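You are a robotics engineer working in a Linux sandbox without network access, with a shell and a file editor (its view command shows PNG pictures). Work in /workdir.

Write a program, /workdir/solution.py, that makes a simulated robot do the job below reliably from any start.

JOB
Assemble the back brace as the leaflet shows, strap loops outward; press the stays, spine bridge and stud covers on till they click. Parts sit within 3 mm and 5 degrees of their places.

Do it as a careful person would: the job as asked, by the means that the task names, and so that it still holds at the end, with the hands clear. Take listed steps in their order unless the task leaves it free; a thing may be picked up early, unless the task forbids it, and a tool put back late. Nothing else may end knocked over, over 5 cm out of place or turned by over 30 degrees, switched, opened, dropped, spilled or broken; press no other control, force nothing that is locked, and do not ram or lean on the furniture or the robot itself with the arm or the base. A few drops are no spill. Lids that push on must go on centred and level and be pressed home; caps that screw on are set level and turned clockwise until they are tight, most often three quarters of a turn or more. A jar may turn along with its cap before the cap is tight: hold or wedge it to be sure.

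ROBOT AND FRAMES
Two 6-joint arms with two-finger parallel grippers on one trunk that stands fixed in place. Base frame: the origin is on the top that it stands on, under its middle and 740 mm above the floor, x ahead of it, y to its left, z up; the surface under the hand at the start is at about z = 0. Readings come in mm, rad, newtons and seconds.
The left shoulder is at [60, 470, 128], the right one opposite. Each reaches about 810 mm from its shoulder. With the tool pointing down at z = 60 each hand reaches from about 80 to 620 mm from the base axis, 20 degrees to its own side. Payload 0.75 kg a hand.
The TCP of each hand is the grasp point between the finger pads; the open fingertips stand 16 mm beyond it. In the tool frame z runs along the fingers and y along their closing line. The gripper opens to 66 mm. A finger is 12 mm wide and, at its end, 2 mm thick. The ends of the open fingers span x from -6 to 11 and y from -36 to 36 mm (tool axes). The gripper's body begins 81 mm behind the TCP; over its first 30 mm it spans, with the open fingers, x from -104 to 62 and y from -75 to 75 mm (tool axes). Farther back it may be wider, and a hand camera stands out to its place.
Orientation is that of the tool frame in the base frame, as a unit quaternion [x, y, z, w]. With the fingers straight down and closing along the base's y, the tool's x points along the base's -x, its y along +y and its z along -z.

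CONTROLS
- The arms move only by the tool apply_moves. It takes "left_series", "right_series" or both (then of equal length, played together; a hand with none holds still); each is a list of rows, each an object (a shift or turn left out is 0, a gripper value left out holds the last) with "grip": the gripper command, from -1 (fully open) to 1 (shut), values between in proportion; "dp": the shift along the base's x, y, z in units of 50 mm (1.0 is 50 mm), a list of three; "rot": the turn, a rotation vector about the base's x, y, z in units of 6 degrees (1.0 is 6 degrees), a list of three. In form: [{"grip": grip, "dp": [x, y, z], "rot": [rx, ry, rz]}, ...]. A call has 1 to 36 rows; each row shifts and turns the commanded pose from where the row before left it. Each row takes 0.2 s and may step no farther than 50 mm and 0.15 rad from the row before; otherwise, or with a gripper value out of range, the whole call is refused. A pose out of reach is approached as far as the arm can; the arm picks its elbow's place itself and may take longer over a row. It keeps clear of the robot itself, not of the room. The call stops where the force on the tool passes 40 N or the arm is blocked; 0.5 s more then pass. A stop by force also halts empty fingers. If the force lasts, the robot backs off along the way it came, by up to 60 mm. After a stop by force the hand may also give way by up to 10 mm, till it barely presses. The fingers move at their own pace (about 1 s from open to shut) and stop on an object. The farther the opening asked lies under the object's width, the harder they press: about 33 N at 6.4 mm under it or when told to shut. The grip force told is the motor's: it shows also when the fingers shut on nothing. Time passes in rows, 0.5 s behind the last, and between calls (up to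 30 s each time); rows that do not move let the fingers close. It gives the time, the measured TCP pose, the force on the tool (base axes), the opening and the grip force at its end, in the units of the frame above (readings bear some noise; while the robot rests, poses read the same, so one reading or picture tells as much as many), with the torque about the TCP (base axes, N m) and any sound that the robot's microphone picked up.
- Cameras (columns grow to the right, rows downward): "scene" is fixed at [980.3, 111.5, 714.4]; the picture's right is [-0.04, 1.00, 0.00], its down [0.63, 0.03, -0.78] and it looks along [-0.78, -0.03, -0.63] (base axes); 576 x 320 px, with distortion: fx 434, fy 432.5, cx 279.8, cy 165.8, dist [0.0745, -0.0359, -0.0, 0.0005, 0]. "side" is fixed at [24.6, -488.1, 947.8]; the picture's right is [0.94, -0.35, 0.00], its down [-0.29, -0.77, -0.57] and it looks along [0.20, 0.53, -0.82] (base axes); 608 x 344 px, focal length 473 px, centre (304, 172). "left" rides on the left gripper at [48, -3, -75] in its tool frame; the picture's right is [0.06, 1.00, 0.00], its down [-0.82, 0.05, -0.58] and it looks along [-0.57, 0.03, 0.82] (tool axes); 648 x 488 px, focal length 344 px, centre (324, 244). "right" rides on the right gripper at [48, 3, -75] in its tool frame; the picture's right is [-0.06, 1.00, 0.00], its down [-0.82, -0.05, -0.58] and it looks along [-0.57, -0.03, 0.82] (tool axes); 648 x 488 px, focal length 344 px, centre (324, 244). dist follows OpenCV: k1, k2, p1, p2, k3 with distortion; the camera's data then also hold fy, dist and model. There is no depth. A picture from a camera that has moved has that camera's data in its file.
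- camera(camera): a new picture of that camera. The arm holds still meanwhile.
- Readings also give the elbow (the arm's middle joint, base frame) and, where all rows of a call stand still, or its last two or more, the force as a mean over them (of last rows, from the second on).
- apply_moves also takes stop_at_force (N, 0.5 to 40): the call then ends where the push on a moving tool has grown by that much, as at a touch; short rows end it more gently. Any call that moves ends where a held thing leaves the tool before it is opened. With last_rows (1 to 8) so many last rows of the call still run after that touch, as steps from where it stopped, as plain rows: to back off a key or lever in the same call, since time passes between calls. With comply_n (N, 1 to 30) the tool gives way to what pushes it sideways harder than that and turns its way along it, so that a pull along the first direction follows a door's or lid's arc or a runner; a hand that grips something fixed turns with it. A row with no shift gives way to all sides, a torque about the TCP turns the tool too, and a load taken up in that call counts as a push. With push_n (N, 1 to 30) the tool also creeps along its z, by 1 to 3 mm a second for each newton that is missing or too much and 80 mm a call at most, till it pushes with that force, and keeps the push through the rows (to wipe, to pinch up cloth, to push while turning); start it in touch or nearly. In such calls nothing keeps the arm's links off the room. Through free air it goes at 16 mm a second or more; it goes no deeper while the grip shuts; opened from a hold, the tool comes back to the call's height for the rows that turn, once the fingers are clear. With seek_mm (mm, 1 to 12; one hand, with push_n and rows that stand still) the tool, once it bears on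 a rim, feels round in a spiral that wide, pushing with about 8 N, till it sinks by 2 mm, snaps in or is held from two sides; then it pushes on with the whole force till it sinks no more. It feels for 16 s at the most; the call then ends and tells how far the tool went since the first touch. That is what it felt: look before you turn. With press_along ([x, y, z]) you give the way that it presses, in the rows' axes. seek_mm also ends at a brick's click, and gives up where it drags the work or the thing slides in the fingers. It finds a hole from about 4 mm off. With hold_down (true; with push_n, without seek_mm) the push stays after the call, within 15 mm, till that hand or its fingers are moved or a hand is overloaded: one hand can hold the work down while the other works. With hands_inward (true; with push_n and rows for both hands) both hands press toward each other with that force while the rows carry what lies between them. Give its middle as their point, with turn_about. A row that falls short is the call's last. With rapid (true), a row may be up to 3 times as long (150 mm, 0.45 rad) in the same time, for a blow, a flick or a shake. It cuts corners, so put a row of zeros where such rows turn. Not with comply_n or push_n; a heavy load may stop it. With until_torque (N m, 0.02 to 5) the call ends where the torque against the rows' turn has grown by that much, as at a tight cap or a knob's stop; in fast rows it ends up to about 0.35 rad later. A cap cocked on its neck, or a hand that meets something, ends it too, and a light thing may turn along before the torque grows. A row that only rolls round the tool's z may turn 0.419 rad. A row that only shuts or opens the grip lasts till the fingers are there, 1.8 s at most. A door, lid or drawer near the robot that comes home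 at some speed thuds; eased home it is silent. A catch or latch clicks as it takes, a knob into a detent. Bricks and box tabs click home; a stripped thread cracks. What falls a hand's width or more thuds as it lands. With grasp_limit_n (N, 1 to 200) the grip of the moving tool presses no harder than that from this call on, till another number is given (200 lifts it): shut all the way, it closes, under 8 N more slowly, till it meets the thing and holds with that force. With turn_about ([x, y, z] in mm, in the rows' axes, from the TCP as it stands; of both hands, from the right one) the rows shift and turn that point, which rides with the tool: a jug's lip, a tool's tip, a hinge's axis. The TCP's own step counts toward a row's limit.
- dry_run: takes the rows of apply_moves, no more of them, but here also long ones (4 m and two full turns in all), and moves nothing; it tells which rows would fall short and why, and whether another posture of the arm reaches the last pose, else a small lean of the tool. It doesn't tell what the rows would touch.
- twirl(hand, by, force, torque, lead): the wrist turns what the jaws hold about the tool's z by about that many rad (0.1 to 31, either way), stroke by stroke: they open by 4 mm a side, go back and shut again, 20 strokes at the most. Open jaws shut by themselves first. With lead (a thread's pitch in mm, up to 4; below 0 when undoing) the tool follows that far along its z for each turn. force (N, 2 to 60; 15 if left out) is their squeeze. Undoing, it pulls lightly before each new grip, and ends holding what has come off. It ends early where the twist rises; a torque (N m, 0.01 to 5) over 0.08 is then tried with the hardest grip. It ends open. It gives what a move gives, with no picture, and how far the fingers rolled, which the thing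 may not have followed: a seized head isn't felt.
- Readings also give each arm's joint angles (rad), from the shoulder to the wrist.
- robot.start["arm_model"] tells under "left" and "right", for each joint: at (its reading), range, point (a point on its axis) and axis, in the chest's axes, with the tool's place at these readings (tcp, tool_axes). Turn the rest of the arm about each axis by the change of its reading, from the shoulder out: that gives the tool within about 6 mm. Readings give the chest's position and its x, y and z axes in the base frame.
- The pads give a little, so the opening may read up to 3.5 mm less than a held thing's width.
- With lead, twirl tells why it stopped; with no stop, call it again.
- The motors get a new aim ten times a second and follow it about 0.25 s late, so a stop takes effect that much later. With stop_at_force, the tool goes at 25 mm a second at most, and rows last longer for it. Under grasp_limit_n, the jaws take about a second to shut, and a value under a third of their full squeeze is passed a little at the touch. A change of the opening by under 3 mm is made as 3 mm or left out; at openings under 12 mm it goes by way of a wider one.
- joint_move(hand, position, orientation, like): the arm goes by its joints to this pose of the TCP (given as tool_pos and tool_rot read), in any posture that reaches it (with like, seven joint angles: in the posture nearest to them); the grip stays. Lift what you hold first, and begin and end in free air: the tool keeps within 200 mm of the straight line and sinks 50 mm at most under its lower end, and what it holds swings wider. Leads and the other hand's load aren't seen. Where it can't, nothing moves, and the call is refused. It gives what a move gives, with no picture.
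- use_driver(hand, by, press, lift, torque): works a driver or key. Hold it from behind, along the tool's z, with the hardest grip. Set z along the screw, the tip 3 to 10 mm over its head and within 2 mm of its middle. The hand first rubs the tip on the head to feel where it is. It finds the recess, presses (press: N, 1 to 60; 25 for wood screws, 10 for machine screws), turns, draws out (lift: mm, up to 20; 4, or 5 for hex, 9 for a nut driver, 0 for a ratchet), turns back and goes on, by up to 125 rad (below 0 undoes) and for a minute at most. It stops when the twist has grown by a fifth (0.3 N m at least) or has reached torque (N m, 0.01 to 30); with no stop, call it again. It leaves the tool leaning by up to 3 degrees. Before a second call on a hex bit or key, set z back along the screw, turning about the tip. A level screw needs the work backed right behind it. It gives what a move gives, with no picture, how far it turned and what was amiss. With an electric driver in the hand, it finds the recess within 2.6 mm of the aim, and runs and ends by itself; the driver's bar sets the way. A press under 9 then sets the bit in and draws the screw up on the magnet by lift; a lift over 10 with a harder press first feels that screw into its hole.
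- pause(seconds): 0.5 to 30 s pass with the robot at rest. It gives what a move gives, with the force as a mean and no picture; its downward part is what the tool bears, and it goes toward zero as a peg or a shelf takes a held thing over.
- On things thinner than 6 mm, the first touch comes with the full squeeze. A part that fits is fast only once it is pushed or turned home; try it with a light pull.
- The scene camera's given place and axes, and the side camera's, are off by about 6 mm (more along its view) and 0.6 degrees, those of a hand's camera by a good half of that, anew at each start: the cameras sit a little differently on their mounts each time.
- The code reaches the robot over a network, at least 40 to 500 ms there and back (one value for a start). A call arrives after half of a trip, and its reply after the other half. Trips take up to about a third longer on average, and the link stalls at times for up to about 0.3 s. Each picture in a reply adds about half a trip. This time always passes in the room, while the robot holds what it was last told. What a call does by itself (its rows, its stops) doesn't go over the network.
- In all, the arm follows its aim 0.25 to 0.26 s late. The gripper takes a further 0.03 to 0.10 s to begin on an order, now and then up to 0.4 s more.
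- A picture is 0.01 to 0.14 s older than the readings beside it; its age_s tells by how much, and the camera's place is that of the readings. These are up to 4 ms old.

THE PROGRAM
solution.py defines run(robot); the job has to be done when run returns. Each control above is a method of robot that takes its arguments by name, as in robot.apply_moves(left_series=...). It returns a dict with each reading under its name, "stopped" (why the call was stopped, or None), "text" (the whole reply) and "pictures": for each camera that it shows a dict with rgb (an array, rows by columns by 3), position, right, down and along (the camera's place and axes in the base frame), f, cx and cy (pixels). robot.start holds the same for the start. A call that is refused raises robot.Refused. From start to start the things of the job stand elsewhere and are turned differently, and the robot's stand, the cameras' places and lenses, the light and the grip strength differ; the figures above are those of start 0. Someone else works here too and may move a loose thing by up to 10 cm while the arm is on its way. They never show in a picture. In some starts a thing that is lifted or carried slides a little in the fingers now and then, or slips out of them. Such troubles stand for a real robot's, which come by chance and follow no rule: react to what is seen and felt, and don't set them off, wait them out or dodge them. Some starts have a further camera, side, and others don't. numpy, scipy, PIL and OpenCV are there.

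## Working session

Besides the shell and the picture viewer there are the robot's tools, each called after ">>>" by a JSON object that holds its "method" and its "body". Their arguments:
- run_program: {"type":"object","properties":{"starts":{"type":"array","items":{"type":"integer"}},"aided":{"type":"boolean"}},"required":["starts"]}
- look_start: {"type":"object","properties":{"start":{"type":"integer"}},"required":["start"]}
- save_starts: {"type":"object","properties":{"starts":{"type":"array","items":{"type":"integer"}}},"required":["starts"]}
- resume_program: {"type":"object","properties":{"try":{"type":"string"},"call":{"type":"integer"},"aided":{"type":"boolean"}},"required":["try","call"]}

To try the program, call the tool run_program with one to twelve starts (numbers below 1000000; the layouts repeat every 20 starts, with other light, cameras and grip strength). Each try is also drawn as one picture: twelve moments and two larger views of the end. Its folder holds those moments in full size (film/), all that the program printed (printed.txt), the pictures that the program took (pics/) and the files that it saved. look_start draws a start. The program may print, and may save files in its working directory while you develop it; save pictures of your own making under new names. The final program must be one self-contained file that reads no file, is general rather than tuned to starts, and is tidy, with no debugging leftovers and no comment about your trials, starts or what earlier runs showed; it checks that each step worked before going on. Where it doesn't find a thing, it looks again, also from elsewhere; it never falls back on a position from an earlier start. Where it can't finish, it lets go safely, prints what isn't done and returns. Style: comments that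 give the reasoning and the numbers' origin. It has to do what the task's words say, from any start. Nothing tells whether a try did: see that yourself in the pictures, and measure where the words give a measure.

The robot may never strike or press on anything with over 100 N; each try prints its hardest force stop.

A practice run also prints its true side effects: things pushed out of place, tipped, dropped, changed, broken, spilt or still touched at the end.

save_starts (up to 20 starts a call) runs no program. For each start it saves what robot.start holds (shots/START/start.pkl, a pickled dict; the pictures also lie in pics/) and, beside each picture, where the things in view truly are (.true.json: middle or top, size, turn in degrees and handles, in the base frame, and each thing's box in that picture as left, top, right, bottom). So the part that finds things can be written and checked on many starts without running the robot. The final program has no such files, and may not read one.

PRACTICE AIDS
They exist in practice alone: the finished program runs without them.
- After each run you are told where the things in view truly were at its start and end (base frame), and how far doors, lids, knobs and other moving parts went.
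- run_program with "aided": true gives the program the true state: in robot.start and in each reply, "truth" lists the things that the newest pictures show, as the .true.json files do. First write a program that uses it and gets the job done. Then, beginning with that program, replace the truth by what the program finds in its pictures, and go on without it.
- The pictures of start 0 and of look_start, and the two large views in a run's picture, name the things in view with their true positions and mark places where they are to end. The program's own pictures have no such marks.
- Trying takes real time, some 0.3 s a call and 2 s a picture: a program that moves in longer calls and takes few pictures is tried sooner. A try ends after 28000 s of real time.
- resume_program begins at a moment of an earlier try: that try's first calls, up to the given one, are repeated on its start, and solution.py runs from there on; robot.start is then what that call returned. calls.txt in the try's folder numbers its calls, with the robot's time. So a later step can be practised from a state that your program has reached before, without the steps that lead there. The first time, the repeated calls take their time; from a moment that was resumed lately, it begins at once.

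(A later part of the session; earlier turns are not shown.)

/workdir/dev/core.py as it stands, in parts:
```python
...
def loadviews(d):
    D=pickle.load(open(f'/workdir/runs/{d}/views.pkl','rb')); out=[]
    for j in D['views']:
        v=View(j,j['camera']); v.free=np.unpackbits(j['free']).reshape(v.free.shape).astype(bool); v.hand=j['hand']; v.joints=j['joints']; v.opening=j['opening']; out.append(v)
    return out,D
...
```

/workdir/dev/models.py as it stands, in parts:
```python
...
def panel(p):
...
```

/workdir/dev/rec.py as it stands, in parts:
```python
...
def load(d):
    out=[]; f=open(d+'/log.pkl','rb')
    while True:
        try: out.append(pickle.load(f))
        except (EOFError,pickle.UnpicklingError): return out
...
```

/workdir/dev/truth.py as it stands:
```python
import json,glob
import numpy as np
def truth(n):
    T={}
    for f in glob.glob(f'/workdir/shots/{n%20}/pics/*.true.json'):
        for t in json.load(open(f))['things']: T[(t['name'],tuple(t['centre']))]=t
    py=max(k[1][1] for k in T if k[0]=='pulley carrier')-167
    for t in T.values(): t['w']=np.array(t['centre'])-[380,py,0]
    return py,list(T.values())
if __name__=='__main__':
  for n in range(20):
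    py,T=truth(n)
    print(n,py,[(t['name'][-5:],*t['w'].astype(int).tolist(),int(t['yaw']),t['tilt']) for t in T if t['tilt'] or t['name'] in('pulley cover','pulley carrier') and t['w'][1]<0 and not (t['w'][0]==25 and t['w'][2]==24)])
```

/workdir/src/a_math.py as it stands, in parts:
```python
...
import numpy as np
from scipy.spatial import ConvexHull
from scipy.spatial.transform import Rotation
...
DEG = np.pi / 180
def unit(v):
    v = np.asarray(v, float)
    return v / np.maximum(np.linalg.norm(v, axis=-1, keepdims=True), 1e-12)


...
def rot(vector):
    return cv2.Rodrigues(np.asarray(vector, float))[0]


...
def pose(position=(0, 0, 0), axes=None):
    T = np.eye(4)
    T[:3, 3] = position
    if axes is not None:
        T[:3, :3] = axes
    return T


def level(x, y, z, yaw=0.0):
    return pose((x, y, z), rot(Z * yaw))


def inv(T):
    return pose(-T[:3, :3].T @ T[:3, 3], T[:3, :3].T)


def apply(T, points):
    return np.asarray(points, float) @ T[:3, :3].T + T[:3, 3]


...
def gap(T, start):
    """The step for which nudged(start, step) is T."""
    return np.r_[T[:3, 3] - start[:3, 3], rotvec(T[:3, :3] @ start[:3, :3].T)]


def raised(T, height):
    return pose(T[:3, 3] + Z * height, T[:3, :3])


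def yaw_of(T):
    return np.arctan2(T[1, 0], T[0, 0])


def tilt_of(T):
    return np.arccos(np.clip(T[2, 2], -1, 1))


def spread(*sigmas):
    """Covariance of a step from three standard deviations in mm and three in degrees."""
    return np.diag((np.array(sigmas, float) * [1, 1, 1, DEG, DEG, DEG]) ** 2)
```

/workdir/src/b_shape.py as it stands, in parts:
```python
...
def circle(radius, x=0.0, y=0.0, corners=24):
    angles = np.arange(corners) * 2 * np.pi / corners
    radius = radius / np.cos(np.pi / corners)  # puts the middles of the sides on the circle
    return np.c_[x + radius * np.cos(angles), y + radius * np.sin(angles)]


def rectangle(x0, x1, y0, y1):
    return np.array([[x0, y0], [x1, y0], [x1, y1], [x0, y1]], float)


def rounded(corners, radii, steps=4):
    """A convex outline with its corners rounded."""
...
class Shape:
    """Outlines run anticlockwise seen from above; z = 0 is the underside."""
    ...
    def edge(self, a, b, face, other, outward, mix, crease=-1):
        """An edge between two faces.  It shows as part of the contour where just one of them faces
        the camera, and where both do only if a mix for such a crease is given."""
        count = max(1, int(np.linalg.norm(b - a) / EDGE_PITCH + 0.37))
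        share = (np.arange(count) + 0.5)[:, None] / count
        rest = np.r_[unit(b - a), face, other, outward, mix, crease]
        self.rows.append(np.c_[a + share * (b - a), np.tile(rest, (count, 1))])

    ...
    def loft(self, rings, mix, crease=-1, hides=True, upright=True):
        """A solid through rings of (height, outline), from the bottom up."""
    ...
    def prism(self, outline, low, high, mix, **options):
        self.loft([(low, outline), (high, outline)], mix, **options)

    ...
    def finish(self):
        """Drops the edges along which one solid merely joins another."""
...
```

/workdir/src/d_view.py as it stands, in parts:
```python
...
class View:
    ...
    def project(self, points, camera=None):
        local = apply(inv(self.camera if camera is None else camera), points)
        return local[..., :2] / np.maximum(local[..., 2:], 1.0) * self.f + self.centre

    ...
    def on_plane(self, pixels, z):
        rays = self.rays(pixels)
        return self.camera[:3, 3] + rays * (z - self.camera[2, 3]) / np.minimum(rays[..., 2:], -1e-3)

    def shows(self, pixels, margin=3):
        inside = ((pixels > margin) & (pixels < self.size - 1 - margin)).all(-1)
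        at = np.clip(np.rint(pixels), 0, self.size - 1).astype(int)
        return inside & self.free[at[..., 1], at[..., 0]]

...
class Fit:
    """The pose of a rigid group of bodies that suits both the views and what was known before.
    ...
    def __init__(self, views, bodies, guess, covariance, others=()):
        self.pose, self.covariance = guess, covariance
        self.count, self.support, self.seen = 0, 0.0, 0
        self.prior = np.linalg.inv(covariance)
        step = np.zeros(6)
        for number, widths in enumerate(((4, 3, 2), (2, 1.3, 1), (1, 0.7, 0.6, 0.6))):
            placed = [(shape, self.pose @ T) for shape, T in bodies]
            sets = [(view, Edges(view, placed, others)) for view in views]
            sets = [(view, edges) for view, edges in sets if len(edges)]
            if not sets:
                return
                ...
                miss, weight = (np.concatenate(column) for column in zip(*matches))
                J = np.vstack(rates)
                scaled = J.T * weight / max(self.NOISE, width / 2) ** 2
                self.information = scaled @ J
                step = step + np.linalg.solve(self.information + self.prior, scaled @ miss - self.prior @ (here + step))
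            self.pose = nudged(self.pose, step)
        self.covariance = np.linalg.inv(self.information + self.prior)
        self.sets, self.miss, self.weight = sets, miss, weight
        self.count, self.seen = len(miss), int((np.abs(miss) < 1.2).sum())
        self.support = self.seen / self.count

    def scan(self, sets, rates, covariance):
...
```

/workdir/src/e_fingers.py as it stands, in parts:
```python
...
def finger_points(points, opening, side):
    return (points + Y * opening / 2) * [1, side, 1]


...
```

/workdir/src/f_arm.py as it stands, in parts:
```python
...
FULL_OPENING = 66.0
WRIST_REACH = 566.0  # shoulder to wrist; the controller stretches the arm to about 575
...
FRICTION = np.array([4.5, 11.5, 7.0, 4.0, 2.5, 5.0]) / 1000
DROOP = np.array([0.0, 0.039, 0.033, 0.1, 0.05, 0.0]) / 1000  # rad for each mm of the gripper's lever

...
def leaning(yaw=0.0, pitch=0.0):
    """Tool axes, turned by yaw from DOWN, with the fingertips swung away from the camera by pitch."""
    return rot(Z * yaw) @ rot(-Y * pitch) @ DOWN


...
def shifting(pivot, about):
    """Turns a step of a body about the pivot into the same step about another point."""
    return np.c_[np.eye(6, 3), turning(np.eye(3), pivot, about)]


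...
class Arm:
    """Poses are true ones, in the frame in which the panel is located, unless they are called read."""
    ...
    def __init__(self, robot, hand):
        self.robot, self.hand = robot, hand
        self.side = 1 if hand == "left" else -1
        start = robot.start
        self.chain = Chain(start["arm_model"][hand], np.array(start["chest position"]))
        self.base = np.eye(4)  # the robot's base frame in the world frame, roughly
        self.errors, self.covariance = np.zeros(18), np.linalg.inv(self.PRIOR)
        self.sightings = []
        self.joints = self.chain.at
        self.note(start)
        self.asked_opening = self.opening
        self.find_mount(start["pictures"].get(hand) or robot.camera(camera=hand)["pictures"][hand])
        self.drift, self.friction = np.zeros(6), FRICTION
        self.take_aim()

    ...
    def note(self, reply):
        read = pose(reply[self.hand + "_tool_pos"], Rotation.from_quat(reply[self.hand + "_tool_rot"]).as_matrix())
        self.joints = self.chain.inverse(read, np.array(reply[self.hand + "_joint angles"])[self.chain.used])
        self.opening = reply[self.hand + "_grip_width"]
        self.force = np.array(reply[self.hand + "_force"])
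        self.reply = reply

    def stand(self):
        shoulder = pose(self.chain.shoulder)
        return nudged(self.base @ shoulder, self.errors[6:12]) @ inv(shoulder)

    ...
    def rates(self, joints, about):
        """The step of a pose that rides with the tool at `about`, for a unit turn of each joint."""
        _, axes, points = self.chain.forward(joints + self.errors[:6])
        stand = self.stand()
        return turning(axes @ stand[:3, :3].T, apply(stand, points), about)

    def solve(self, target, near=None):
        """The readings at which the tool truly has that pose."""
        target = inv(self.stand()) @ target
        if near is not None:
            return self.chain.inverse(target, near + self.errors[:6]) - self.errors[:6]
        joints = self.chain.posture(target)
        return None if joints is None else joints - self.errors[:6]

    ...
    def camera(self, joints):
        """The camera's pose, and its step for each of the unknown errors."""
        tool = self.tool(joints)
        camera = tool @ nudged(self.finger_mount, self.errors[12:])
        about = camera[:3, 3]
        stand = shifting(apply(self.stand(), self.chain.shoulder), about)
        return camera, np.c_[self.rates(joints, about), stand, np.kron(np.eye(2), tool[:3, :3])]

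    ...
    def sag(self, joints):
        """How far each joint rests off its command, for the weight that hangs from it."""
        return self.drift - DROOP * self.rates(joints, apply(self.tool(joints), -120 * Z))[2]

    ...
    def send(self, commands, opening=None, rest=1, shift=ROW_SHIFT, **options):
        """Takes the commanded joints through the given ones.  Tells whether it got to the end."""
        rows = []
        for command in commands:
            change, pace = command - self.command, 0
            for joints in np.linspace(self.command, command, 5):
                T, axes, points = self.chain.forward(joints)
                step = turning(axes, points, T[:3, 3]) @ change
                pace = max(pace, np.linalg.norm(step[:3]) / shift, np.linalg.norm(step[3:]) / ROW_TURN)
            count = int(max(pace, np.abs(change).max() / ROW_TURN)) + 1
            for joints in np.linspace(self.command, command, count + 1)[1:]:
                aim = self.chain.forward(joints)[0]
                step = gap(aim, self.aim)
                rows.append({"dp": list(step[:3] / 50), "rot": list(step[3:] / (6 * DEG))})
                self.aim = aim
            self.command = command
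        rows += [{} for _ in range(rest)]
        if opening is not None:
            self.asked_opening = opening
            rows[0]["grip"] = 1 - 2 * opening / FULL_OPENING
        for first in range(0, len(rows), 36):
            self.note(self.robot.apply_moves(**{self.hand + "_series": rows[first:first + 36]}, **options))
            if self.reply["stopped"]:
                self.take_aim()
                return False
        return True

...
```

View /tmp/m.png

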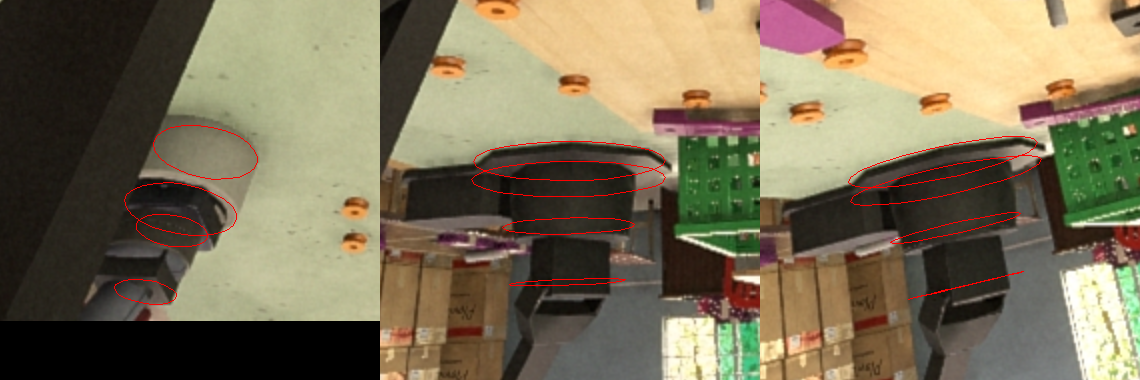

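```bash
cd /workdir && cat > src/c_parts.py <<'E'

# ----------------------------------------------------------------------------------------------
# The kit.  Sizes were measured in close pictures of the hand cameras.  The world frame has its
# origin on the table under the panel's post, with x along the spine toward the panel's longer end.
# ----------------------------------------------------------------------------------------------

BOARD_TOP, RAIL_TOP, PANEL_TOP = 9.0, 17.0, 12.5
BOARD = rectangle(-195, 125, -392, 392)
STUD_X, STUD_Y, STUD_HEIGHT = 60.0, 90.0, 25.0
POST_HEIGHT, POCKET_HEIGHT = 16.0, 4.0
PIN_X, PIN_TOP = 31.0, 14.0
VENTS = np.array([[16.0 * i, y] for y in (-32, 32) for i in range(-3, 4)])
POCKETS = {168: 16.0, 128: 48.0}  # a stay's length, and how far off the spine it belongs


def mirrored(half, radii):
    return rounded(half + [(x, -y) for x, y in half[::-1]], radii + radii[::-1])


PANEL_OUTLINE = mirrored([(-98, -39.5), (-82, -112), (78, -112), (112.4, -33.7)], [30, 16, 16, 30])


def panel_shape():
    shape = Shape()
    shape.rim(PANEL_OUTLINE, PANEL_TOP, GREY, crease=BRIGHT)
    for x, y in VENTS:
        shape.rim(circle(2.83, x, y, 12), PANEL_TOP, WHITE, hole=True)
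    for x, y in itertools.product((-STUD_X, STUD_X), (-STUD_Y, STUD_Y)):
        shape.prism(circle(3.5, x, y, 12), PANEL_TOP, PANEL_TOP + STUD_HEIGHT, None)
    shape.prism(rectangle(-3.5, 3.5, -3.5, 3.5), PANEL_TOP, PANEL_TOP + POST_HEIGHT, None)
    return shape.finish()


def jig_shape():
    """What else a finger could land on: the board, its rails and stops, the panel and its pockets."""
    shape = Shape()
    shape.prism(BOARD, 0, BOARD_TOP, None)
    shape.prism(PANEL_OUTLINE, 0, PANEL_TOP, None)
    for side in (-1, 1):
        for x in (25 - 45, 25 + 45) if side > 0 else (25 - 58, 25 + 58):
            shape.prism(rectangle(x - 4, x + 4, side * 146, side * 380), 0, RAIL_TOP, None)
        shape.prism(rectangle(-175, -135, side * 34, side * 42), 0, RAIL_TOP, None)
        shape.prism(rectangle(7 + side * 105, 7 + side * 114, -25, 25), 0, PANEL_TOP + 1, None)
        for x in (-50, 45):
            shape.prism(rectangle(x - 13, x + 13, side * 112, side * 121), 0, PANEL_TOP + 1, None)
        for (length, y), end in itertools.product(POCKETS.items(), (-1, 1)):
            shape.prism(rectangle(end * (length / 2 - 14), end * (length / 2 + 3), side * y - 10, side * y + 10),
                        0, PANEL_TOP + POCKET_HEIGHT, None)
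    return shape


def stay_shape(length):
    shape = Shape()
    inner, outer = (rectangle(-length / 2 + i, length / 2 - i, -7 + i, 7 - i) for i in (0.9, 0))
    shape.loft([(0, inner), (0.9, outer), (7.1, outer), (8, inner)], WHITE)
    return shape.finish()


def bridge_shape():
    shape = Shape()
    shape.prism(mirrored([(-57.7, -11.75), (-4.2, -17.75), (4.2, -17.75), (57.7, -11.75)], [6, 0, 0, 6]), 0, 9, PURPLE)
    shape.rim(rectangle(-4.33, 4.33, -4.33, 4.33), 9, BRIGHT, hole=True)
    return shape.finish()


def carrier_shape():
    """The strap loop is on the +y side."""
    shape = Shape()
    shape.prism(rectangle(-72.8, 72.8, -17.8, 17.8), 0, 4.2, DARK, crease=BRIGHT)
    shape.prism(rectangle(-26, 26, 28, 34), 0.8, 3.5, DARK)
    for end in (-1, 1):
        shape.rim(circle(4.5, end * STUD_X, 0, 16), 4.2, EITHER, crease=BRIGHT, hole=True)
        shape.prism(rectangle(*sorted((end * 26, end * 32)), 17.8, 34), 0.8, 3.5, DARK)
    for x in (-PIN_X, 0, PIN_X):
        shape.prism(circle(2.5, x, 0, 12), 4.2, PIN_TOP - 0.3, None)
        shape.rim(circle(2.33, x, 0, 12), PIN_TOP - 0.2, BRIGHT)
    return shape.finish()


def pulley_shape():
    shape = Shape()
    shape.prism(circle(10, corners=32), 0, 8, ORANGE, crease=BRIGHT, upright=False)
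    shape.rim(circle(3.25, corners=16), 8, BRIGHT, hole=True)
    return shape.finish()


def cover_shape():
    shape = Shape()
    shape.prism(rectangle(-47, 47, -18, 18), 11, 14, PURPLE)
    for end in (-1, 1):
        shape.prism(rectangle(*sorted((end * 47, end * 73)), -18, 18), 0, 14, PURPLE)
        shape.rim(circle(4.4, end * STUD_X, 0, 16), 14, BRIGHT, hole=True)
    return shape.finish()


def cap_shape():
    shape = Shape()
    shape.loft([(z, circle(radius, corners=32)) for z, radius in ((0, 9), (9, 9), (11.5, 7.2))], DARK, crease=BRIGHT)
    return shape.finish()


class Kind:
    """size: length, width and height of the plain body.  tint: its colour.  turns: how often it
    looks the same in a full turn (0 if round).  grips: where the fingers may take it, as x, y and
    the width there.  depths: how far above its underside the fingertips may be, the best first.
    entry: how far above its place it first meets pocket, post, stud or pin."""

    def __init__(self, name, shape, size, tint, turns, grips, depths, entry, clicks):
        self.name, self.shape, self.size, self.tint, self.turns = name, shape, size, tint, turns
        self.grips, self.depths, self.entry, self.clicks = grips, depths, entry, clicks

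    def alike(self, T):
        """The poses in which it looks as it does at T."""
        count = self.turns or 24
        return [T @ level(0, 0, 0, 2 * np.pi * i / count) for i in range(count)]


def grips_along(offsets, width):
    return [(x, 0, width) for offset in offsets for x in {offset, -offset}]


PANEL, JIG = panel_shape(), jig_shape()
LONG_STAY = Kind("long stay", stay_shape(168), (168, 14, 8), WHITE, 2, grips_along((0, 22, 36), 14), (2.0,), POCKET_HEIGHT, True)
SHORT_STAY = Kind("short stay", stay_shape(128), (128, 14, 8), WHITE, 2, grips_along((0, 15, 30), 14), (2.0,), POCKET_HEIGHT, True)
BRIDGE = Kind("spine bridge", bridge_shape(), (115, 31, 9), PURPLE, 2, [(0, 0, 35.5)], (2.0,), POST_HEIGHT - 8, True)
CARRIER = Kind("pulley carrier", carrier_shape(), (146, 36, 4), DARK, 1, grips_along((42, 50), 36), (-2.0, 0.8), STUD_HEIGHT, False)
PULLEY = Kind("pulley", pulley_shape(), (20, 20, 8), ORANGE, 0, [(0, 0, 20)], (1.2, 3.5), PIN_TOP - 4, False)
COVER = Kind("pulley cover", cover_shape(), (146, 36, 14), PURPLE, 2, grips_along((0, 25, 53), 36), (5.0, 8.5), STUD_HEIGHT - 4, False)
CAP = Kind("stud cover", cap_shape(), (18, 18, 12), DARK, 0, [(0, 0, 18)], (3.0,), STUD_HEIGHT - 18, True)

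# The leaflet's steps in their order.  Each part lies on the one before: stays are 8 mm thick,
# carriers 4 mm and pulley covers 14 mm.  A carrier's loop points away from the spine.
SIDES = (1, -1)
STEPS = ([(LONG_STAY, level(0, side * POCKETS[168], PANEL_TOP)) for side in SIDES]
         + [(SHORT_STAY, level(0, side * POCKETS[128], PANEL_TOP)) for side in SIDES]
         + [(BRIDGE, level(0, 0, PANEL_TOP + 8, np.pi / 2))]
         + [(CARRIER, level(0, side * STUD_Y, PANEL_TOP, (1 - side) * np.pi / 2)) for side in SIDES]
         + [(PULLEY, level(x, side * STUD_Y, PANEL_TOP + 4)) for side in SIDES for x in (PIN_X, 0, -PIN_X)]
         + [(COVER, level(0, side * STUD_Y, PANEL_TOP + 4)) for side in SIDES]
         + [(CAP, level(x, side * STUD_Y, PANEL_TOP + 18)) for side in SIDES for x in (STUD_X, -STUD_X)])


class Part:
    def __init__(self, kind, T):
        self.kind, self.pose = kind, T

    @property
    def body(self):
        return self.kind.shape, self.pose
E
cat > src/g_room.py <<'E'

# ----------------------------------------------------------------------------------------------
# Room for the hand: a map of heights, one cell to the mm.
# ----------------------------------------------------------------------------------------------

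MAP_CORNER, MAP_CELLS = np.array([-520, -680]), np.array([800, 1360])
BASKET_HEIGHT = 101.0  # triangulated, as is the leaflet's lean of 30 degrees
LEAFLET_LEAN = 30 * DEG
MAST = ((47, 50), (34, 150), (22, 900))  # radius and height of its foot, clamp and pole
ARM_FOOT = ((108, 15), (72, 170))


def cells(points):
    at = np.clip(np.rint(points[..., :2]).astype(int) - MAP_CORNER, 0, MAP_CELLS - 1)
    return at[..., 0], at[..., 1]


def columns(shape, T):
    """For each solid of a body, the whole mm that it covers: x, y, lowest and highest z."""
    for planes, corners in zip(shape.solids, shape.corners):
        corners = apply(T, corners)
        spans = (np.arange(np.floor(low), high + 1) for low, high in zip(corners.min(0)[:2], corners.max(0)))
        flat = np.stack(np.meshgrid(*spans), -1).reshape(-1, 2)
        normals = planes[:, :3] @ T[:3, :3].T
        rise = np.where(np.abs(normals[:, 2]) < 1e-6, 1e-6, normals[:, 2])
        z = (normals @ T[:3, 3] - planes[:, 3] - flat @ normals[:, :2].T + 1e-3) / rise
        low, high = z[:, rise < 0].max(1), z[:, rise > 0].min(1)
        yield np.c_[flat, low, high][high > low]


def stamped(heights, bodies):
    heights = heights.copy()
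    for body in bodies:
        for block in columns(*body):
            heights[cells(block)] = np.maximum(heights[cells(block)], block[:, 3])
    return heights


def underside(kind, pitch=2):
    blocks = np.vstack(list(columns(kind.shape, np.eye(4))))
    return blocks[(blocks[:, :2] % pitch == 0).all(1), :3]


def resting(kind, x, y, yaw, heights):
    """The pose in which the part lies as low as the things under it allow."""
    points = apply(level(0, 0, 0, yaw), underside(kind))
    lift = heights[cells(points + [x, y, 0])] - points[:, 2]
    # The pull toward level settles a part whose middle lies just over an edge.
    z, *slopes = linprog([1, 0.3, 0.3, 0.3, 0.3], -np.c_[np.ones(len(points)), points[:, :2], -points[:, :2]], -lift).x
    up = unit([slopes[2] - slopes[0], slopes[3] - slopes[1], 1])
    return pose((x, y, z), rot(unit(np.cross(Z, up)) * np.arccos(up[2])) @ rot(Z * yaw))


def tall_things(base, shoulders, basket):
    """Heights of the robot's mast and feet, the basket and the leaflet.  The strip behind the board
    is kept clear as if the leaflet stood all along it."""
    shape = Shape()
    for centre, drums in [((0, 0, 0), MAST)] + [(shoulder, ARM_FOOT) for shoulder in shoulders]:
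        for radius, height in drums:
            shape.prism(circle(radius, *apply(base, centre)[:2]), 0, height, None)
    if basket is not None:
        shape.prism(basket, 0, BASKET_HEIGHT, None)
    behind = np.arange(MAP_CELLS[0]) + MAP_CORNER[0] - BOARD[:, 0].max() - 2
    leaflet = np.repeat(np.maximum(behind / np.tan(LEAFLET_LEAN), 0)[:, None], MAP_CELLS[1], 1)
    return stamped(leaflet.astype(np.float32), [(shape, np.eye(4))])


def hand_points():
    """Points on one finger (y counts from its pad) and on the rest of the hand, in the tool frame.
    Measured in the other hand's pictures; they agree with the spans in the robot's data."""
    finger = []
    for z in np.r_[16:-10:-2, -10:-74:-6]:
        front, back, outside = (np.interp(-z, [-16, 40, 52, 73], values) for values in
                                ([-1.2, -25, -31, -26], [8.6, 22, 29, 26], [1.8, 27, 28, 28]))
        finger += [(x, y, z) for x in np.linspace(front, back, int((back - front) / 4) + 2)
                   for y in np.linspace(0, outside, int(outside / 6) + 2)]
    body = []
    boxes = (((-33, 28), (-77, 77), (-100, -73)),  # the fingers' rail
             ((25, 62), (-15, 15), (-95, -70)),  # camera
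             ((-106, -30), (-38, 38), (-133, -90)),  # the housing in front
             ((-38, 25), (-45, 45), (-220, -100)))  # wrist
    for box in boxes:
        grid = np.stack(np.meshgrid(*(np.linspace(a, b, (b - a) // 9 + 2) for a, b in box)), -1).reshape(-1, 3)
        body.append(grid[np.isin(grid[:, 0], box[0]) | np.isin(grid[:, 1], box[1]) | (grid[:, 2] == box[2][1])])
    return np.array(finger), np.vstack(body)


FINGER_POINTS, BODY_POINTS = hand_points()


def hand_at(opening):
    return np.vstack([finger_points(FINGER_POINTS, opening, side) for side in (-1, 1)] + [BODY_POINTS])


class Room:
    MARGINS = (1.5, 3.0, 5.0)  # mm to the side; the first is three times the arm's usual miss

    def __init__(self, heights):
        self.heights = heights
        x, y = np.mgrid[-5:6, -5:6]
        self.widened = [cv2.dilate(heights, (np.hypot(x, y) <= margin).astype(np.uint8)) for margin in self.MARGINS]

    def margin(self, points, above=0.6):
        """The widest of the margins that the points keep, or 0.  The map has no overhangs, so the
        way straight up from there is as free."""
        at = cells(points)
        free = [margin for margin, heights in zip(self.MARGINS, self.widened) if (points[:, 2] - heights[at]).min() > above]
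        return max(free, default=0)
E
git -C /workdir status >/dev/null 2>&1 || (cd /workdir && echo "no git"); mv src/g_find.py src/h_find.py
sed -i 's/^from scipy.spatial import ConvexHull/from scipy.optimize import linprog\nfrom scipy.spatial import ConvexHull/' src/a_math.py
python - <<'E'
s=open('/workdir/src/d_view.py').read()
s=s.replace("self.count, self.support, self.seen = 0, 0.0, 0","self.count, self.seen, self.support, self.weakest = 0, 0, 0.0, 0.0")
s=s.replace("""        self.count, self.seen = len(miss), int((np.abs(miss) < 1.2).sum())
        self.support = self.seen / self.count
""","""        met = np.abs(miss) < 1.2
        self.count, self.seen, self.support = len(met), int(met.sum()), met.mean()
        # A bar's long sides say nothing of a shift along it, so the support is also taken for the
        # one direction in which it is least.
        self.weakest = np.linalg.eigvals(np.linalg.solve(J.T @ J + self.prior, J[met].T @ J[met] + self.prior)).real.min()
""")
open('/workdir/src/d_view.py','w').write(s)
E
cat >> src/h_find.py <<'E'


CELL = 2.0  # mm; the thinnest part is seven cells wide


def seen_from_above(views, z):
    """The views laid onto the plane at that height, each cell from the view that is most nearly
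    above it: the cells' places, their colours' logarithms, and that view's number (or -1)."""
    points = np.stack(np.meshgrid(*(np.arange(0, n, CELL) for n in MAP_CELLS), z, indexing="ij"), -1)[:, :, 0]
    points[..., :2] += MAP_CORNER
    steepest, source = np.full(points.shape[:2], 0.45), np.full(points.shape[:2], -1)
    colours = np.full(points.shape, 150, np.float32)
    for number, view in enumerate(views):
        pixels, sight = view.project(points), unit(points - view.camera[:3, 3])
        better = view.shows(pixels) & (sight @ view.camera[:3, 2] > 0.3) & (-sight[..., 2] > steepest)
        colours[better], steepest[better], source[better] = view.colours(pixels)[better], -sight[better, 2], number
    return points, np.log(colours + 8), source


def tinted(logs, tint):
    """Measures in which each colour stands out from board, table and panel.  They are differences
    of logarithms, so that the light's strength and cast only add a constant."""
    red, green, blue = np.moveaxis(logs, -1, 0)
    return {PURPLE: (red + blue) / 2 - green, ORANGE: red - blue, WHITE: 2 * blue - red,
            DARK: -logs.max(-1) - np.maximum(red - green, 0)}[tint]


def find_basket(views):
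    """The outline of the green basket at the height of its rim, or None."""
    points, logs, _ = seen_from_above(views, BASKET_HEIGHT)
    green = (tinted(logs, PURPLE) < -0.45).astype(np.uint8)  # the basket has about -0.9, the table -0.15
    green = cv2.morphologyEx(green, cv2.MORPH_OPEN, np.ones((2, 2), np.uint8))
    count, labels, stats, _ = cv2.connectedComponentsWithStats(cv2.dilate(green, np.ones((9, 9), np.uint8)))
    if count < 2 or stats[1:, cv2.CC_STAT_AREA].max() < 1000:
        return None
    inside = points[(labels == 1 + stats[1:, cv2.CC_STAT_AREA].argmax()) & (green > 0), :2]
    return inside[ConvexHull(inside).vertices]


def likeness(values, kind):
    """For each cell, how well the part's outline parts its colour from that around it (the
    difference of the means over the scatter), at the best yaw; and that yaw."""
    length, width, _ = kind.size
    reach = int(np.hypot(length, width) / 2 / CELL) + 5
    x, y = np.mgrid[-reach:reach + 1, -reach:reach + 1] * CELL
    best, yaws = np.zeros_like(values), np.zeros_like(values)
    for yaw in np.arange(0, np.pi, 5 * DEG) if kind.turns else [0]:
        along, across = x * np.cos(yaw) + y * np.sin(yaw), y * np.cos(yaw) - x * np.sin(yaw)
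        out = np.maximum(np.abs(along) - length / 2, np.abs(across) - width / 2) if kind.turns else np.hypot(x, y) - width / 2
        moments = []
        for zone in (out < -1.5, (out > 2.5) & (out < 8)):
            mean, square = (cv2.filter2D(v, -1, zone.astype(np.float32) / zone.sum()) for v in (values, values ** 2))
            moments += [mean, np.maximum(square - mean ** 2, 0)]
        score = (moments[0] - moments[2]) / np.sqrt(moments[1] + moments[3] + 0.01)
        yaws[score > best] = yaw
        best = np.maximum(best, score)
    return best, yaws


def doubt(T, sigmas, pivot=None):
    """Covariance of the pose T from standard deviations along and about its own axes."""
    lever = shifting(T[:3, 3] if pivot is None else pivot, T[:3, 3]) @ np.kron(np.eye(2), T[:3, :3])
    return lever @ spread(*sigmas) @ lever.T


def fit_lying(views, kind, x, y, yaw, ground, others, shift=3.0, turn=3.0):
    """Fits a part that lies at about that place.  What it rests on gives its height and tilt better
    than a picture can; next to an edge there are several ways for it to lie, and each is tried."""
    guesses = []
    for dx, dy in ((0, 0), (4, 0), (-4, 0), (0, 4), (0, -4)):
        T = resting(kind, x + dx, y + dy, yaw, ground)
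        T[:2, 3] = x, y
        if all(np.abs(gap(T, other) / [9, 9, 2, 0.04, 0.04, 9]).max() > 1 for other in guesses):
            guesses.append(T)
    fits = []
    for T in guesses:
        sure = 1 if tilt_of(T) < 0.01 else 3 if tilt_of(T) < 0.2 else 25
        sigmas = (shift, shift, 0.5 * sure ** 0.5, 0.4 * sure, 0.4 * sure, turn)
        fits.append(Fit(views, [(kind.shape, np.eye(4))], T, doubt(T, sigmas), others))
    return max(fits, key=lambda fit: fit.support)


def find_parts(views, wanted, ground, blocked, bodies):
    """Finds the loose parts; wanted lists their kinds.  Cells that are blocked can hold none."""
    height = 15.0  # about the middle of the heights at which parts lie
    points, logs, source = seen_from_above(views, height)
    free = (source >= 0) & ~blocked[cells(points)]
    scores, yaws = {}, {}
    for kind in set(wanted):
        values = tinted(logs, kind.tint)
        scores[kind], yaws[kind] = likeness(values - np.median(values), kind)
        scores[kind][~free] = 0
    wanted, parts = list(wanted), []
    for _ in range(60):
        kind = max(wanted, key=lambda kind: scores[kind].max(), default=None)
        if kind is None or scores[kind].max() < 0.8:
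            break
        cell = np.unravel_index(scores[kind].argmax(), free.shape)
        point, yaw, view = points[cell], yaws[kind][cell], views[source[cell]]
        middle = resting(kind, *point[:2], yaw, ground)[2, 3] + kind.size[2] / 2
        x, y, _ = view.on_plane(view.project(point), middle)
        near = sorted(views, key=lambda view: np.linalg.norm(view.camera[:3, 3] - point))[:4]
        others = bodies + [part.body for part in parts if np.linalg.norm(part.pose[:3, 3] - point) < 150]
        fit = max((fit_lying(near, kind, x, y, yaw + flip, ground, others) for flip in ((0, np.pi) if kind.turns == 1 else (0,))),
                  key=lambda fit: fit.support)
        print(kind.name, point[:2], round(float(scores[kind].max()), 1), fit.count, round(fit.support, 2), round(fit.weakest, 2), fit.pose[:3, 3], np.round(tilt_of(fit.pose) / DEG), np.round(yaw_of(fit.pose) / DEG))  #DEBUG
        scores[kind][np.linalg.norm(points - point, axis=-1) < 12] = 0
        if fit.support > 0.5 and fit.weakest > 0.25 and fit.seen > 12:
            parts.append(Part(kind, fit.pose))
            wanted.remove(kind)
            taken = (np.abs(apply(inv(fit.pose), points)[..., :2]) < np.array(kind.size[:2]) / 2 + 4).all(-1)
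            for score in scores.values():
                score[taken] = 0
    return parts
E
cat > dev/tfind.py <<'E'
import sys,time; sys.path.insert(0,'/workdir/dev')
from exp import *
import truth,io,contextlib
for d in sys.argv[1:]:
    vs,D=loadviews(d); vs=[v for v,j in zip(vs,D['views']) if j.get('survey')] or vs[8:12]+vs[20:24]; t=time.time()
    basket=find_basket(vs); print(d,'basket',None if basket is None else basket[:,1].max())
    tall=tall_things(D['stands'][0],[(60,470,0),(60,-470,0)],basket)
    ground=stamped(np.zeros(MAP_CELLS,np.float32),[(JIG,np.eye(4)),(PANEL,np.eye(4))])
    buf=io.StringIO()
    with contextlib.redirect_stdout(buf if len(sys.argv)>2 else sys.stdout): parts=find_parts(vs,[k for k,_ in STEPS],ground,tall>60,[(PANEL,np.eye(4))])
    print(len(parts),'parts',len(buf.getvalue().splitlines()),'tries',round(time.time()-t,1),'s')
    py,T=truth.truth(int(d.split('start')[1])); err=[]
    for t in T:
        c=[apply(p.pose,[0,8 if p.kind is CARRIER else 0,7 if p.kind is CARRIER else p.kind.size[2]/2]) for p in parts]; i=np.argmin([np.linalg.norm(x-t['w']) for x in c]); e=c[i]-t['w']; err.append(e)
        if np.abs(e).max()>1.5 or parts[i].kind.name[-4:]!=t['name'][-4:] or abs(tilt_of(parts[i].pose)/DEG-t['tilt'])>3: print('  BAD',t['name'],t['w'],t['tilt'],parts[i].kind.name,e,round(tilt_of(parts[i].pose)/DEG))
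    print('  mean',np.mean(err,0),'sd',np.std(err,0))
E
python dev/tfind.py 015_start13
```

```text
no git
015_start13 basket -406.0
pulley [-242. -118.] 5.9 116 0.83 0.73 [-246.43 -115.58   -0.33] 0.0 0.0
pulley [-232. -298.] 5.6 94 0.82 0.71 [-235.97 -296.86   -0.09] 0.0 0.0
spine bridge [-156.    0.] 5.0 391 0.99 0.94 [-155.2    -0.25   16.31] 0.0 90.0
pulley [-210.   50.] 4.8 180 0.89 0.82 [-212.06   46.31   -0.35] 0.0 -0.0
stud cover [-232.  156.] 4.6 126 0.71 0.64 [-234.97  153.75   -0.09] 0.0 0.0
stud cover [-120.  250.] 4.5 141 0.89 0.85 [-120.33  251.16    8.81] 0.0 -0.0
stud cover [-168.  272.] 4.5 85 0.73 0.7 [-167.76  272.12    9.01] 0.0 -0.0
pulley [-190. -260.] 4.3 136 0.84 0.7 [-190.91 -259.86    8.77] 0.0 -0.0
stud cover [-124.  132.] 4.2 173 0.86 0.82 [-124.09  130.85    8.37] 0.0 0.0
pulley [-150. -178.] 4.0 174 0.84 0.71 [-148.72 -177.43    8.63] 0.0 -0.0
pulley [-206. -166.] 4.0 172 0.83 0.66 [-208.98 -163.41   -0.43] 0.0 0.0
pulley cover [ -56. -356.] 2.7 335 0.73 0.61 [ -57.13 -357.94    7.37] 0.0 169.0
long stay [ 30. 276.] 2.4 285 0.73 0.36 [ 26.8  277.72  17.11] 1.0 -0.0
short stay [ 30. 318.] 2.4 122 0.87 0.28 [ 27.67 320.94  16.86] 0.0 0.0
short stay [ 32. 232.] 2.3 177 0.88 0.28 [ 27.47 233.05  17.4 ] 0.0 -0.0
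pulley cover [  32. -268.] 2.2 353 0.88 0.7 [  25.13 -270.71   15.54] 0.0 0.0
long stay [ 30. 364.] 2.2 217 0.77 0.27 [ 27.27 365.53  16.9 ] 0.0 0.0
pulley carrier [   4. -206.] 1.6 958 0.79 0.59 [   3.93 -204.46   14.18] 4.0 -8.0
pulley carrier [ 28. 176.] 1.5 744 0.87 0.8 [ 24.91 175.05  17.03] 0.0 -180.0
19 parts 0 tries 11.2 s
  BAD pulley cover [ -57. -357.   16.] 0 pulley cover [-0.13 -0.89 -1.63] 0
  BAD short stay [ 25. 321.  21.] 0 short stay [ 2.67 -0.06 -0.14] 0
  BAD long stay [ 25. 365.  21.] 0 long stay [ 2.27  0.56 -0.1 ] 0
  BAD long stay [ 25. 277.  21.] 0 long stay [1.85 0.7  0.11] 1
  BAD short stay [ 25. 233.  21.] 0 short stay [2.49 0.07 0.4 ] 0
  mean [ 0.62 -0.23 -0.29] sd [1.03 0.49 0.52]
```

```bash
cd /workdir && python - <<'E'
s=open('src/f_arm.py').read()
s=s.replace('''DROOP = np.array''','''STIFFNESS = np.array([43, 265, 227, 10.4, 37, 10.4]) * 1000  # N mm for each rad
DROOP = np.array''')
s=s.replace('''        self.sightings = []
''','''        self.sightings = []
        self.clicks = 0
''')
s=s.replace('''        self.reply = reply
''','''        self.clicks += any(sound in str(reply.get("heard")) for sound in ("snap", "click"))
        self.reply = reply
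''')
s=s.replace("        self.asked_opening = self.opening\n","").replace("            self.asked_opening = opening\n","")
s+='''
    def jaws(self, opening):
        self.note(self.robot.apply_moves(**{self.hand + "_series": [{"grip": 1 - 2 * opening / FULL_OPENING}]}))

    def push(self, joints, force):
        """Bears straight down at those joints' pose.  The arm is a spring that is softer in some
        directions than in others, so each joint is commanded past them by its own share."""
        torques = -force * self.rates(joints, apply(self.tool(joints), TIP))[2]
        return self.send([joints - self.sag(joints) + torques / STIFFNESS], shift=4.0)
'''
open('src/f_arm.py','w').write(s)
E
cat > src/i_plan.py <<'E'

# ----------------------------------------------------------------------------------------------
# Planning: which hand takes a part, where, and at what lean.
# ----------------------------------------------------------------------------------------------

PITCHES = np.array([0, 10, -10, 18, -18, 26, 34]) * DEG  # a lean lengthens the reach
RELEASE = 7.0  # mm by which the jaws open beyond a part
RUN_IN = 26.0  # mm that Arm.settle needs above its target


class Grip:
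    """A way to hold a kind of part; tool is the tool's pose in the part's frame."""

    def __init__(self, kind, spot, depth, yaw, pitch):
        x, y, self.width = spot
        axes = leaning(yaw, pitch)
        # A leaning fingertip reaches lowest with one corner of its 10 mm wide end.
        self.tool = pose([x, y, depth + 5 * abs(np.sin(pitch))] - axes @ TIP, axes)
        self.cost = (pitch / (20 * DEG)) ** 2 + (x / 50) ** 2 + 2 * kind.depths.index(depth)
        self.label = (x, depth, round(yaw / DEG), round(pitch / DEG))  #DEBUG


def grips_for(kind):
    yaws = (0, np.pi) if kind.turns == 1 else (0,)
    return [Grip(kind, *choice) for choice in itertools.product(kind.grips, kind.depths, yaws, PITCHES)]


def ways(arm, kind, T, grips, room, lift):
    """For each grip with which the arm can hold the part at T and that far above it: a cost, the
    pose of the part (of all in which it looks alike), and the room that the fingers have."""
    found = {}
    for grip in grips:
        hand, options = hand_at(grip.width + RELEASE), []
        for alike in kind.alike(T):
            tool = alike @ grip.tool
            stretch = max(arm.stretch(tool), arm.stretch(raised(tool, lift)))
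            margin = room.margin(apply(tool, hand)) if stretch < WRIST_REACH else 0
            if margin:
                out = unit(tool[:2, 3] - apply(arm.stand(), arm.chain.shoulder)[:2])
                cost = (max(stretch - 530, 0) / 25) ** 2 + 9 / margin + 0.3 * (tool[:2, 0] @ out)
                options.append((cost, alike, margin))
        options.sort(key=lambda option: option[0])
        for option in options:
            if arm.solve(option[1] @ grip.tool) is not None:
                found[grip] = option
                break
    return found


class Transfer:
    """One hand's way of taking a part from one pose to another."""

    def __init__(self, arm, grip, start, end):
        self.arm, self.grip = arm, grip
        self.cost = grip.cost + start[0] + end[0]
        self.start, self.margin, self.end = start[1], start[2], end[1]


def cheapest(arm, starts, ends):
    transfers = [Transfer(arm, grip, starts[grip], ends[grip]) for grip in starts if grip in ends]
    return min(transfers, key=lambda transfer: transfer.cost, default=None)


def free_spots(kind, arms, room):
    """Level, empty places for a part, those first that lie nearest to both arms."""
    length, width, _ = kind.size
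    border = np.array([length / 2 + 8, width / 2 + (24 if kind is CARRIER else 8)])
    patch = np.stack(np.meshgrid(*(np.linspace(-b, b, int(b) + 1) for b in border), 0), -1).reshape(-1, 3)
    shoulders = np.array([apply(arm.stand(), arm.chain.shoulder)[:2] for arm in arms])
    grid = itertools.product(np.arange(-330, 0, 12), np.arange(-300, 301, 12))
    for x, y in sorted(grid, key=lambda spot: np.linalg.norm(shoulders - spot, axis=1).max()):
        for yaw in np.array([90, 0, 45, 135] if kind.turns else [0]) * DEG:
            heights = room.heights[cells(apply(level(x, y, 0, yaw), patch))]
            if np.ptp(heights) < 0.1 and heights[0] < BOARD_TOP + 0.1:
                yield level(x, y, heights[0], yaw)


def plan(arms, part, place, room):
    """The next transfer of the part, and whether it ends at the place.  Where no one grip serves
    at both ends, the part is first laid down where the other hand, or another grip, can take it."""
    kind = part.kind
    grips = grips_for(kind)
    starts = {arm: ways(arm, kind, part.pose, grips, room, RUN_IN) for arm in arms}
    ends = {arm: ways(arm, kind, place, grips, room, kind.entry + RUN_IN) for arm in arms}
    options = [(transfer.cost, transfer, True) for arm in arms if (transfer := cheapest(arm, starts[arm], ends[arm]))]
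    if any(starts.values()) and any(ends.values()) and min((option[0] for option in options), default=99) > 14:
        for spot in itertools.islice(free_spots(kind, arms, room), 0, 120, 3):
            halts = {arm: ways(arm, kind, spot, {*starts[arm], *ends[arm]}, room, RUN_IN) for arm in arms}
            legs = [min(filter(None, transfers), key=lambda transfer: transfer.cost, default=None) for transfers in
                    ([cheapest(arm, starts[arm], halts[arm]) for arm in arms], [cheapest(arm, halts[arm], ends[arm]) for arm in arms])]
            if all(legs):
                options.append((legs[0].cost + legs[1].cost + 2, legs[0], False))
                if len(options) > 6:
                    break
    return min(options, key=lambda option: option[0])[1:] if options else (None, False)
E
cat > dev/tplan.py <<'E'
import sys,time; sys.path.insert(0,'/workdir/dev')
from exp import *
import truth
class Fake:
    def __init__(s,st): s.start=st
    def joint_move(s,**k): return s.start
    def camera(s,camera): return s.start
KN={'long stay':LONG_STAY,'short stay':SHORT_STAY,'pulley carrier':CARRIER,'lace pulley':PULLEY,'pulley cover':COVER,'stud cover':CAP}
ground=stamped(np.zeros(MAP_CELLS,np.float32),[(JIG,np.eye(4)),(PANEL,np.eye(4))])
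for n in map(int,sys.argv[1:]):
    st=pickle.load(open(f'/workdir/shots/{n}/start.pkl','rb')); py,T=truth.truth(n)
    arms=[Arm(Fake(st),h) for h in('left','right')]
    for a in arms: a.base=inv(level(380,py,0))
    parts=[Part(BRIDGE,level(-155,0,17,np.pi/2))]
    for t in T:
        k=KN[t['name']]; yaw=(t['yaw']-90)*DEG; w=t['w']-(rot(Z*yaw)@[0,8,0] if k is CARRIER else 0)
        P=resting(k,w[0],w[1],yaw,ground)
        if t['tilt']>20: P=pose(w-rot(-Y*t['tilt']*DEG)@[0,0,4],rot(-Y*t['tilt']*DEG))
        elif abs(tilt_of(P)/DEG-t['tilt'])>1.5: print('tilt?',t['name'],tilt_of(P)/DEG,t['tilt'])
        parts.append(Part(k,P))
    tall=np.maximum(ground,tall_things(arms[0].base,[(60,470,0),(60,-470,0)],rectangle(-175,170,-700,-405)))
    loose=list(parts); out=[]; t0=time.time()
    for k,place in STEPS:
        c=sorted([p for p in loose if p.kind is k],key=lambda p:-p.pose[1,3])
        if not c: continue
        part=c[0]; loose.remove(part); s=k.name.split()[-1][:3]+':'
        for leg in range(3):
            room=Room(stamped(tall,[p.body for p in parts if p is not part]))
            tr,final=plan(arms,part,place,room)
            if tr is None: s+='NONE%s'%part.pose[:2,3].round(); part.pose=place; break
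            s+=tr.arm.hand[0]+'(%d,%g,%d)%.0f'%(tr.grip.label[0],tr.grip.label[1],tr.grip.label[3],tr.cost); part.pose=tr.end
            if final: break
            s+='>%d,%d>'%tuple(tr.end[:2,3])
        out.append(s)
    print(n,py,round(time.time()-t0),' '.join(out))
E
python dev/tplan.py 0 1 3 5 7 8 11 14 17
```

```text
0 55.0 5 sta:l(-22,2,0)3 sta:l(-22,2,0)4 sta:l(0,2,0)3 sta:l(-30,2,10)4 bri:l(0,2,10)3 car:NONE[ 25. 175.] car:NONE[  25. -175.] pul:l(0,1.2,0)3 pul:l(0,1.2,10)3 pul:l(0,1.2,10)3 pul:r(0,1.2,10)4 pul:r(0,1.2,10)3 pul:r(0,1.2,10)3 cov:r(0,5,0)3>-246,-48>l(0,5,0)3 cov:r(-53,5,0)4 cov:l(0,3,0)3 cov:l(0,3,0)3
1 -45.0 4 sta:l(-22,2,26)6 sta:l(-36,2,34)9 sta:l(-15,2,18)4 sta:l(0,2,0)3>-258,48>r(0,2,0)3 bri:r(0,2,10)3 car:NONE[ 25. 175.] car:NONE[  25. -175.] pul:l(0,1.2,10)3 pul:r(0,1.2,26)5 pul:l(0,1.2,18)4 pul:r(0,1.2,0)3 pul:r(0,1.2,0)3 pul:r(0,1.2,0)3 cov:r(-53,5,26)8 cov:r(53,8.5,10)8 cov:l(0,3,18)4 cov:l(0,3,0)3
3 105.0 5 sta:l(22,2,0)3 sta:l(22,2,0)3 sta:l(0,2,0)3 sta:l(-15,2,0)3 bri:l(0,2,0)3 car:NONE[ 25. 175.] car:NONE[ -60. -149.] pul:l(0,1.2,0)3 pul:l(0,1.2,0)3 pul:l(0,1.2,10)3 pul:r(0,1.2,18)5 pul:r(0,1.2,18)4 pul:r(0,1.2,18)4 cov:r(-25,5,0)3>-258,-96>l(0,5,0)3 cov:NONE[ -15. -373.] cov:l(0,3,0)3 cov:l(0,3,-10)3
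5 105.0 5 sta:l(22,2,0)3 sta:l(22,2,0)3 sta:l(0,2,0)3 sta:l(-15,2,0)3 bri:l(0,2,0)3 car:NONE[ 25. 175.] car:NONE[ -53. -168.] pul:l(0,1.2,0)3 pul:l(0,1.2,0)3 pul:l(0,1.2,-18)4 pul:l(0,1.2,18)4 pul:l(0,1.2,18)4 pul:r(0,1.2,18)4 cov:r(-25,5,0)3>-258,-96>l(0,5,0)3 cov:r(-25,5,26)6 cov:l(0,3,0)3 cov:l(0,3,0)3
7 5.0 5 sta:l(-22,2,10)4 sta:l(-22,2,18)5 sta:l(-15,2,0)3 sta:l(-30,2,26)7 bri:l(0,2,18)4 car:NONE[ 25. 175.] car:NONE[  12. -181.] pul:l(0,1.2,0)3 pul:l(0,1.2,0)3 pul:l(0,1.2,0)3 pul:r(0,1.2,10)3 pul:r(0,1.2,0)3 pul:r(0,1.2,0)3 cov:r(0,5,0)3>-246,-12>l(0,5,0)3 cov:r(-53,5,10)5 cov:l(0,3,10)3 cov:l(0,3,0)3
8 55.0 5 sta:l(-22,2,0)3 sta:l(-22,2,0)4 sta:l(0,2,0)3 sta:l(-30,2,10)4 bri:l(0,2,10)3 car:NONE[ 25. 175.] car:NONE[  25. -175.] pul:l(0,1.2,0)3 pul:l(0,1.2,0)3 pul:l(0,1.2,0)3 pul:r(0,1.2,10)4 pul:r(0,1.2,10)3 pul:r(0,1.2,10)3 cov:r(25,5,0)3>-246,-48>l(0,5,0)3 cov:r(-25,5,10)4 cov:l(0,3,0)3 cov:l(0,3,0)3
11 5.0 5 sta:l(-22,2,10)4 sta:l(-22,2,18)5 sta:l(-15,2,0)3 sta:l(-30,2,26)7 bri:l(0,2,18)4 car:NONE[ 25. 175.] car:NONE[  25. -175.] pul:l(0,1.2,18)4 pul:l(0,1.2,26)5 pul:r(0,1.2,34)8 pul:r(0,1.2,10)3 pul:r(0,1.2,0)3 pul:r(0,1.2,0)3 cov:r(0,5,0)3>-234,0>l(0,5,0)3 cov:r(0,5,0)3 cov:l(0,3,10)3 cov:l(0,3,0)3
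14 55.0 5 sta:l(-22,2,0)3 sta:l(-22,2,0)4 sta:l(0,2,0)3 sta:l(-30,2,10)4 bri:l(0,2,10)3 car:NONE[ 25. 175.] car:NONE[  25. -175.] pul:l(0,1.2,0)3 pul:l(0,1.2,0)3 pul:l(0,1.2,18)4 pul:r(0,1.2,10)4 pul:r(0,1.2,10)3 pul:r(0,1.2,10)3 cov:r(25,5,0)3>-246,-48>l(0,5,0)3 cov:NONE[  46. -369.] cov:l(0,3,0)3 cov:l(0,3,0)3
17 -45.0 4 sta:l(-22,2,26)6 sta:l(-36,2,34)9 sta:l(-15,2,18)4 sta:l(0,2,0)3>-258,60>r(0,2,0)3 bri:r(0,2,10)3 car:NONE[ 25. 175.] car:NONE[  25. -175.] pul:l(0,1.2,-18)4 pul:l(0,1.2,10)3 pul:l(0,1.2,10)4 pul:r(0,1.2,0)3 pul:r(0,1.2,0)3 pul:r(0,1.2,0)3 cov:r(-53,5,26)8 cov:r(25,5,0)3 cov:l(0,3,18)4 cov:l(0,3,0)3
```

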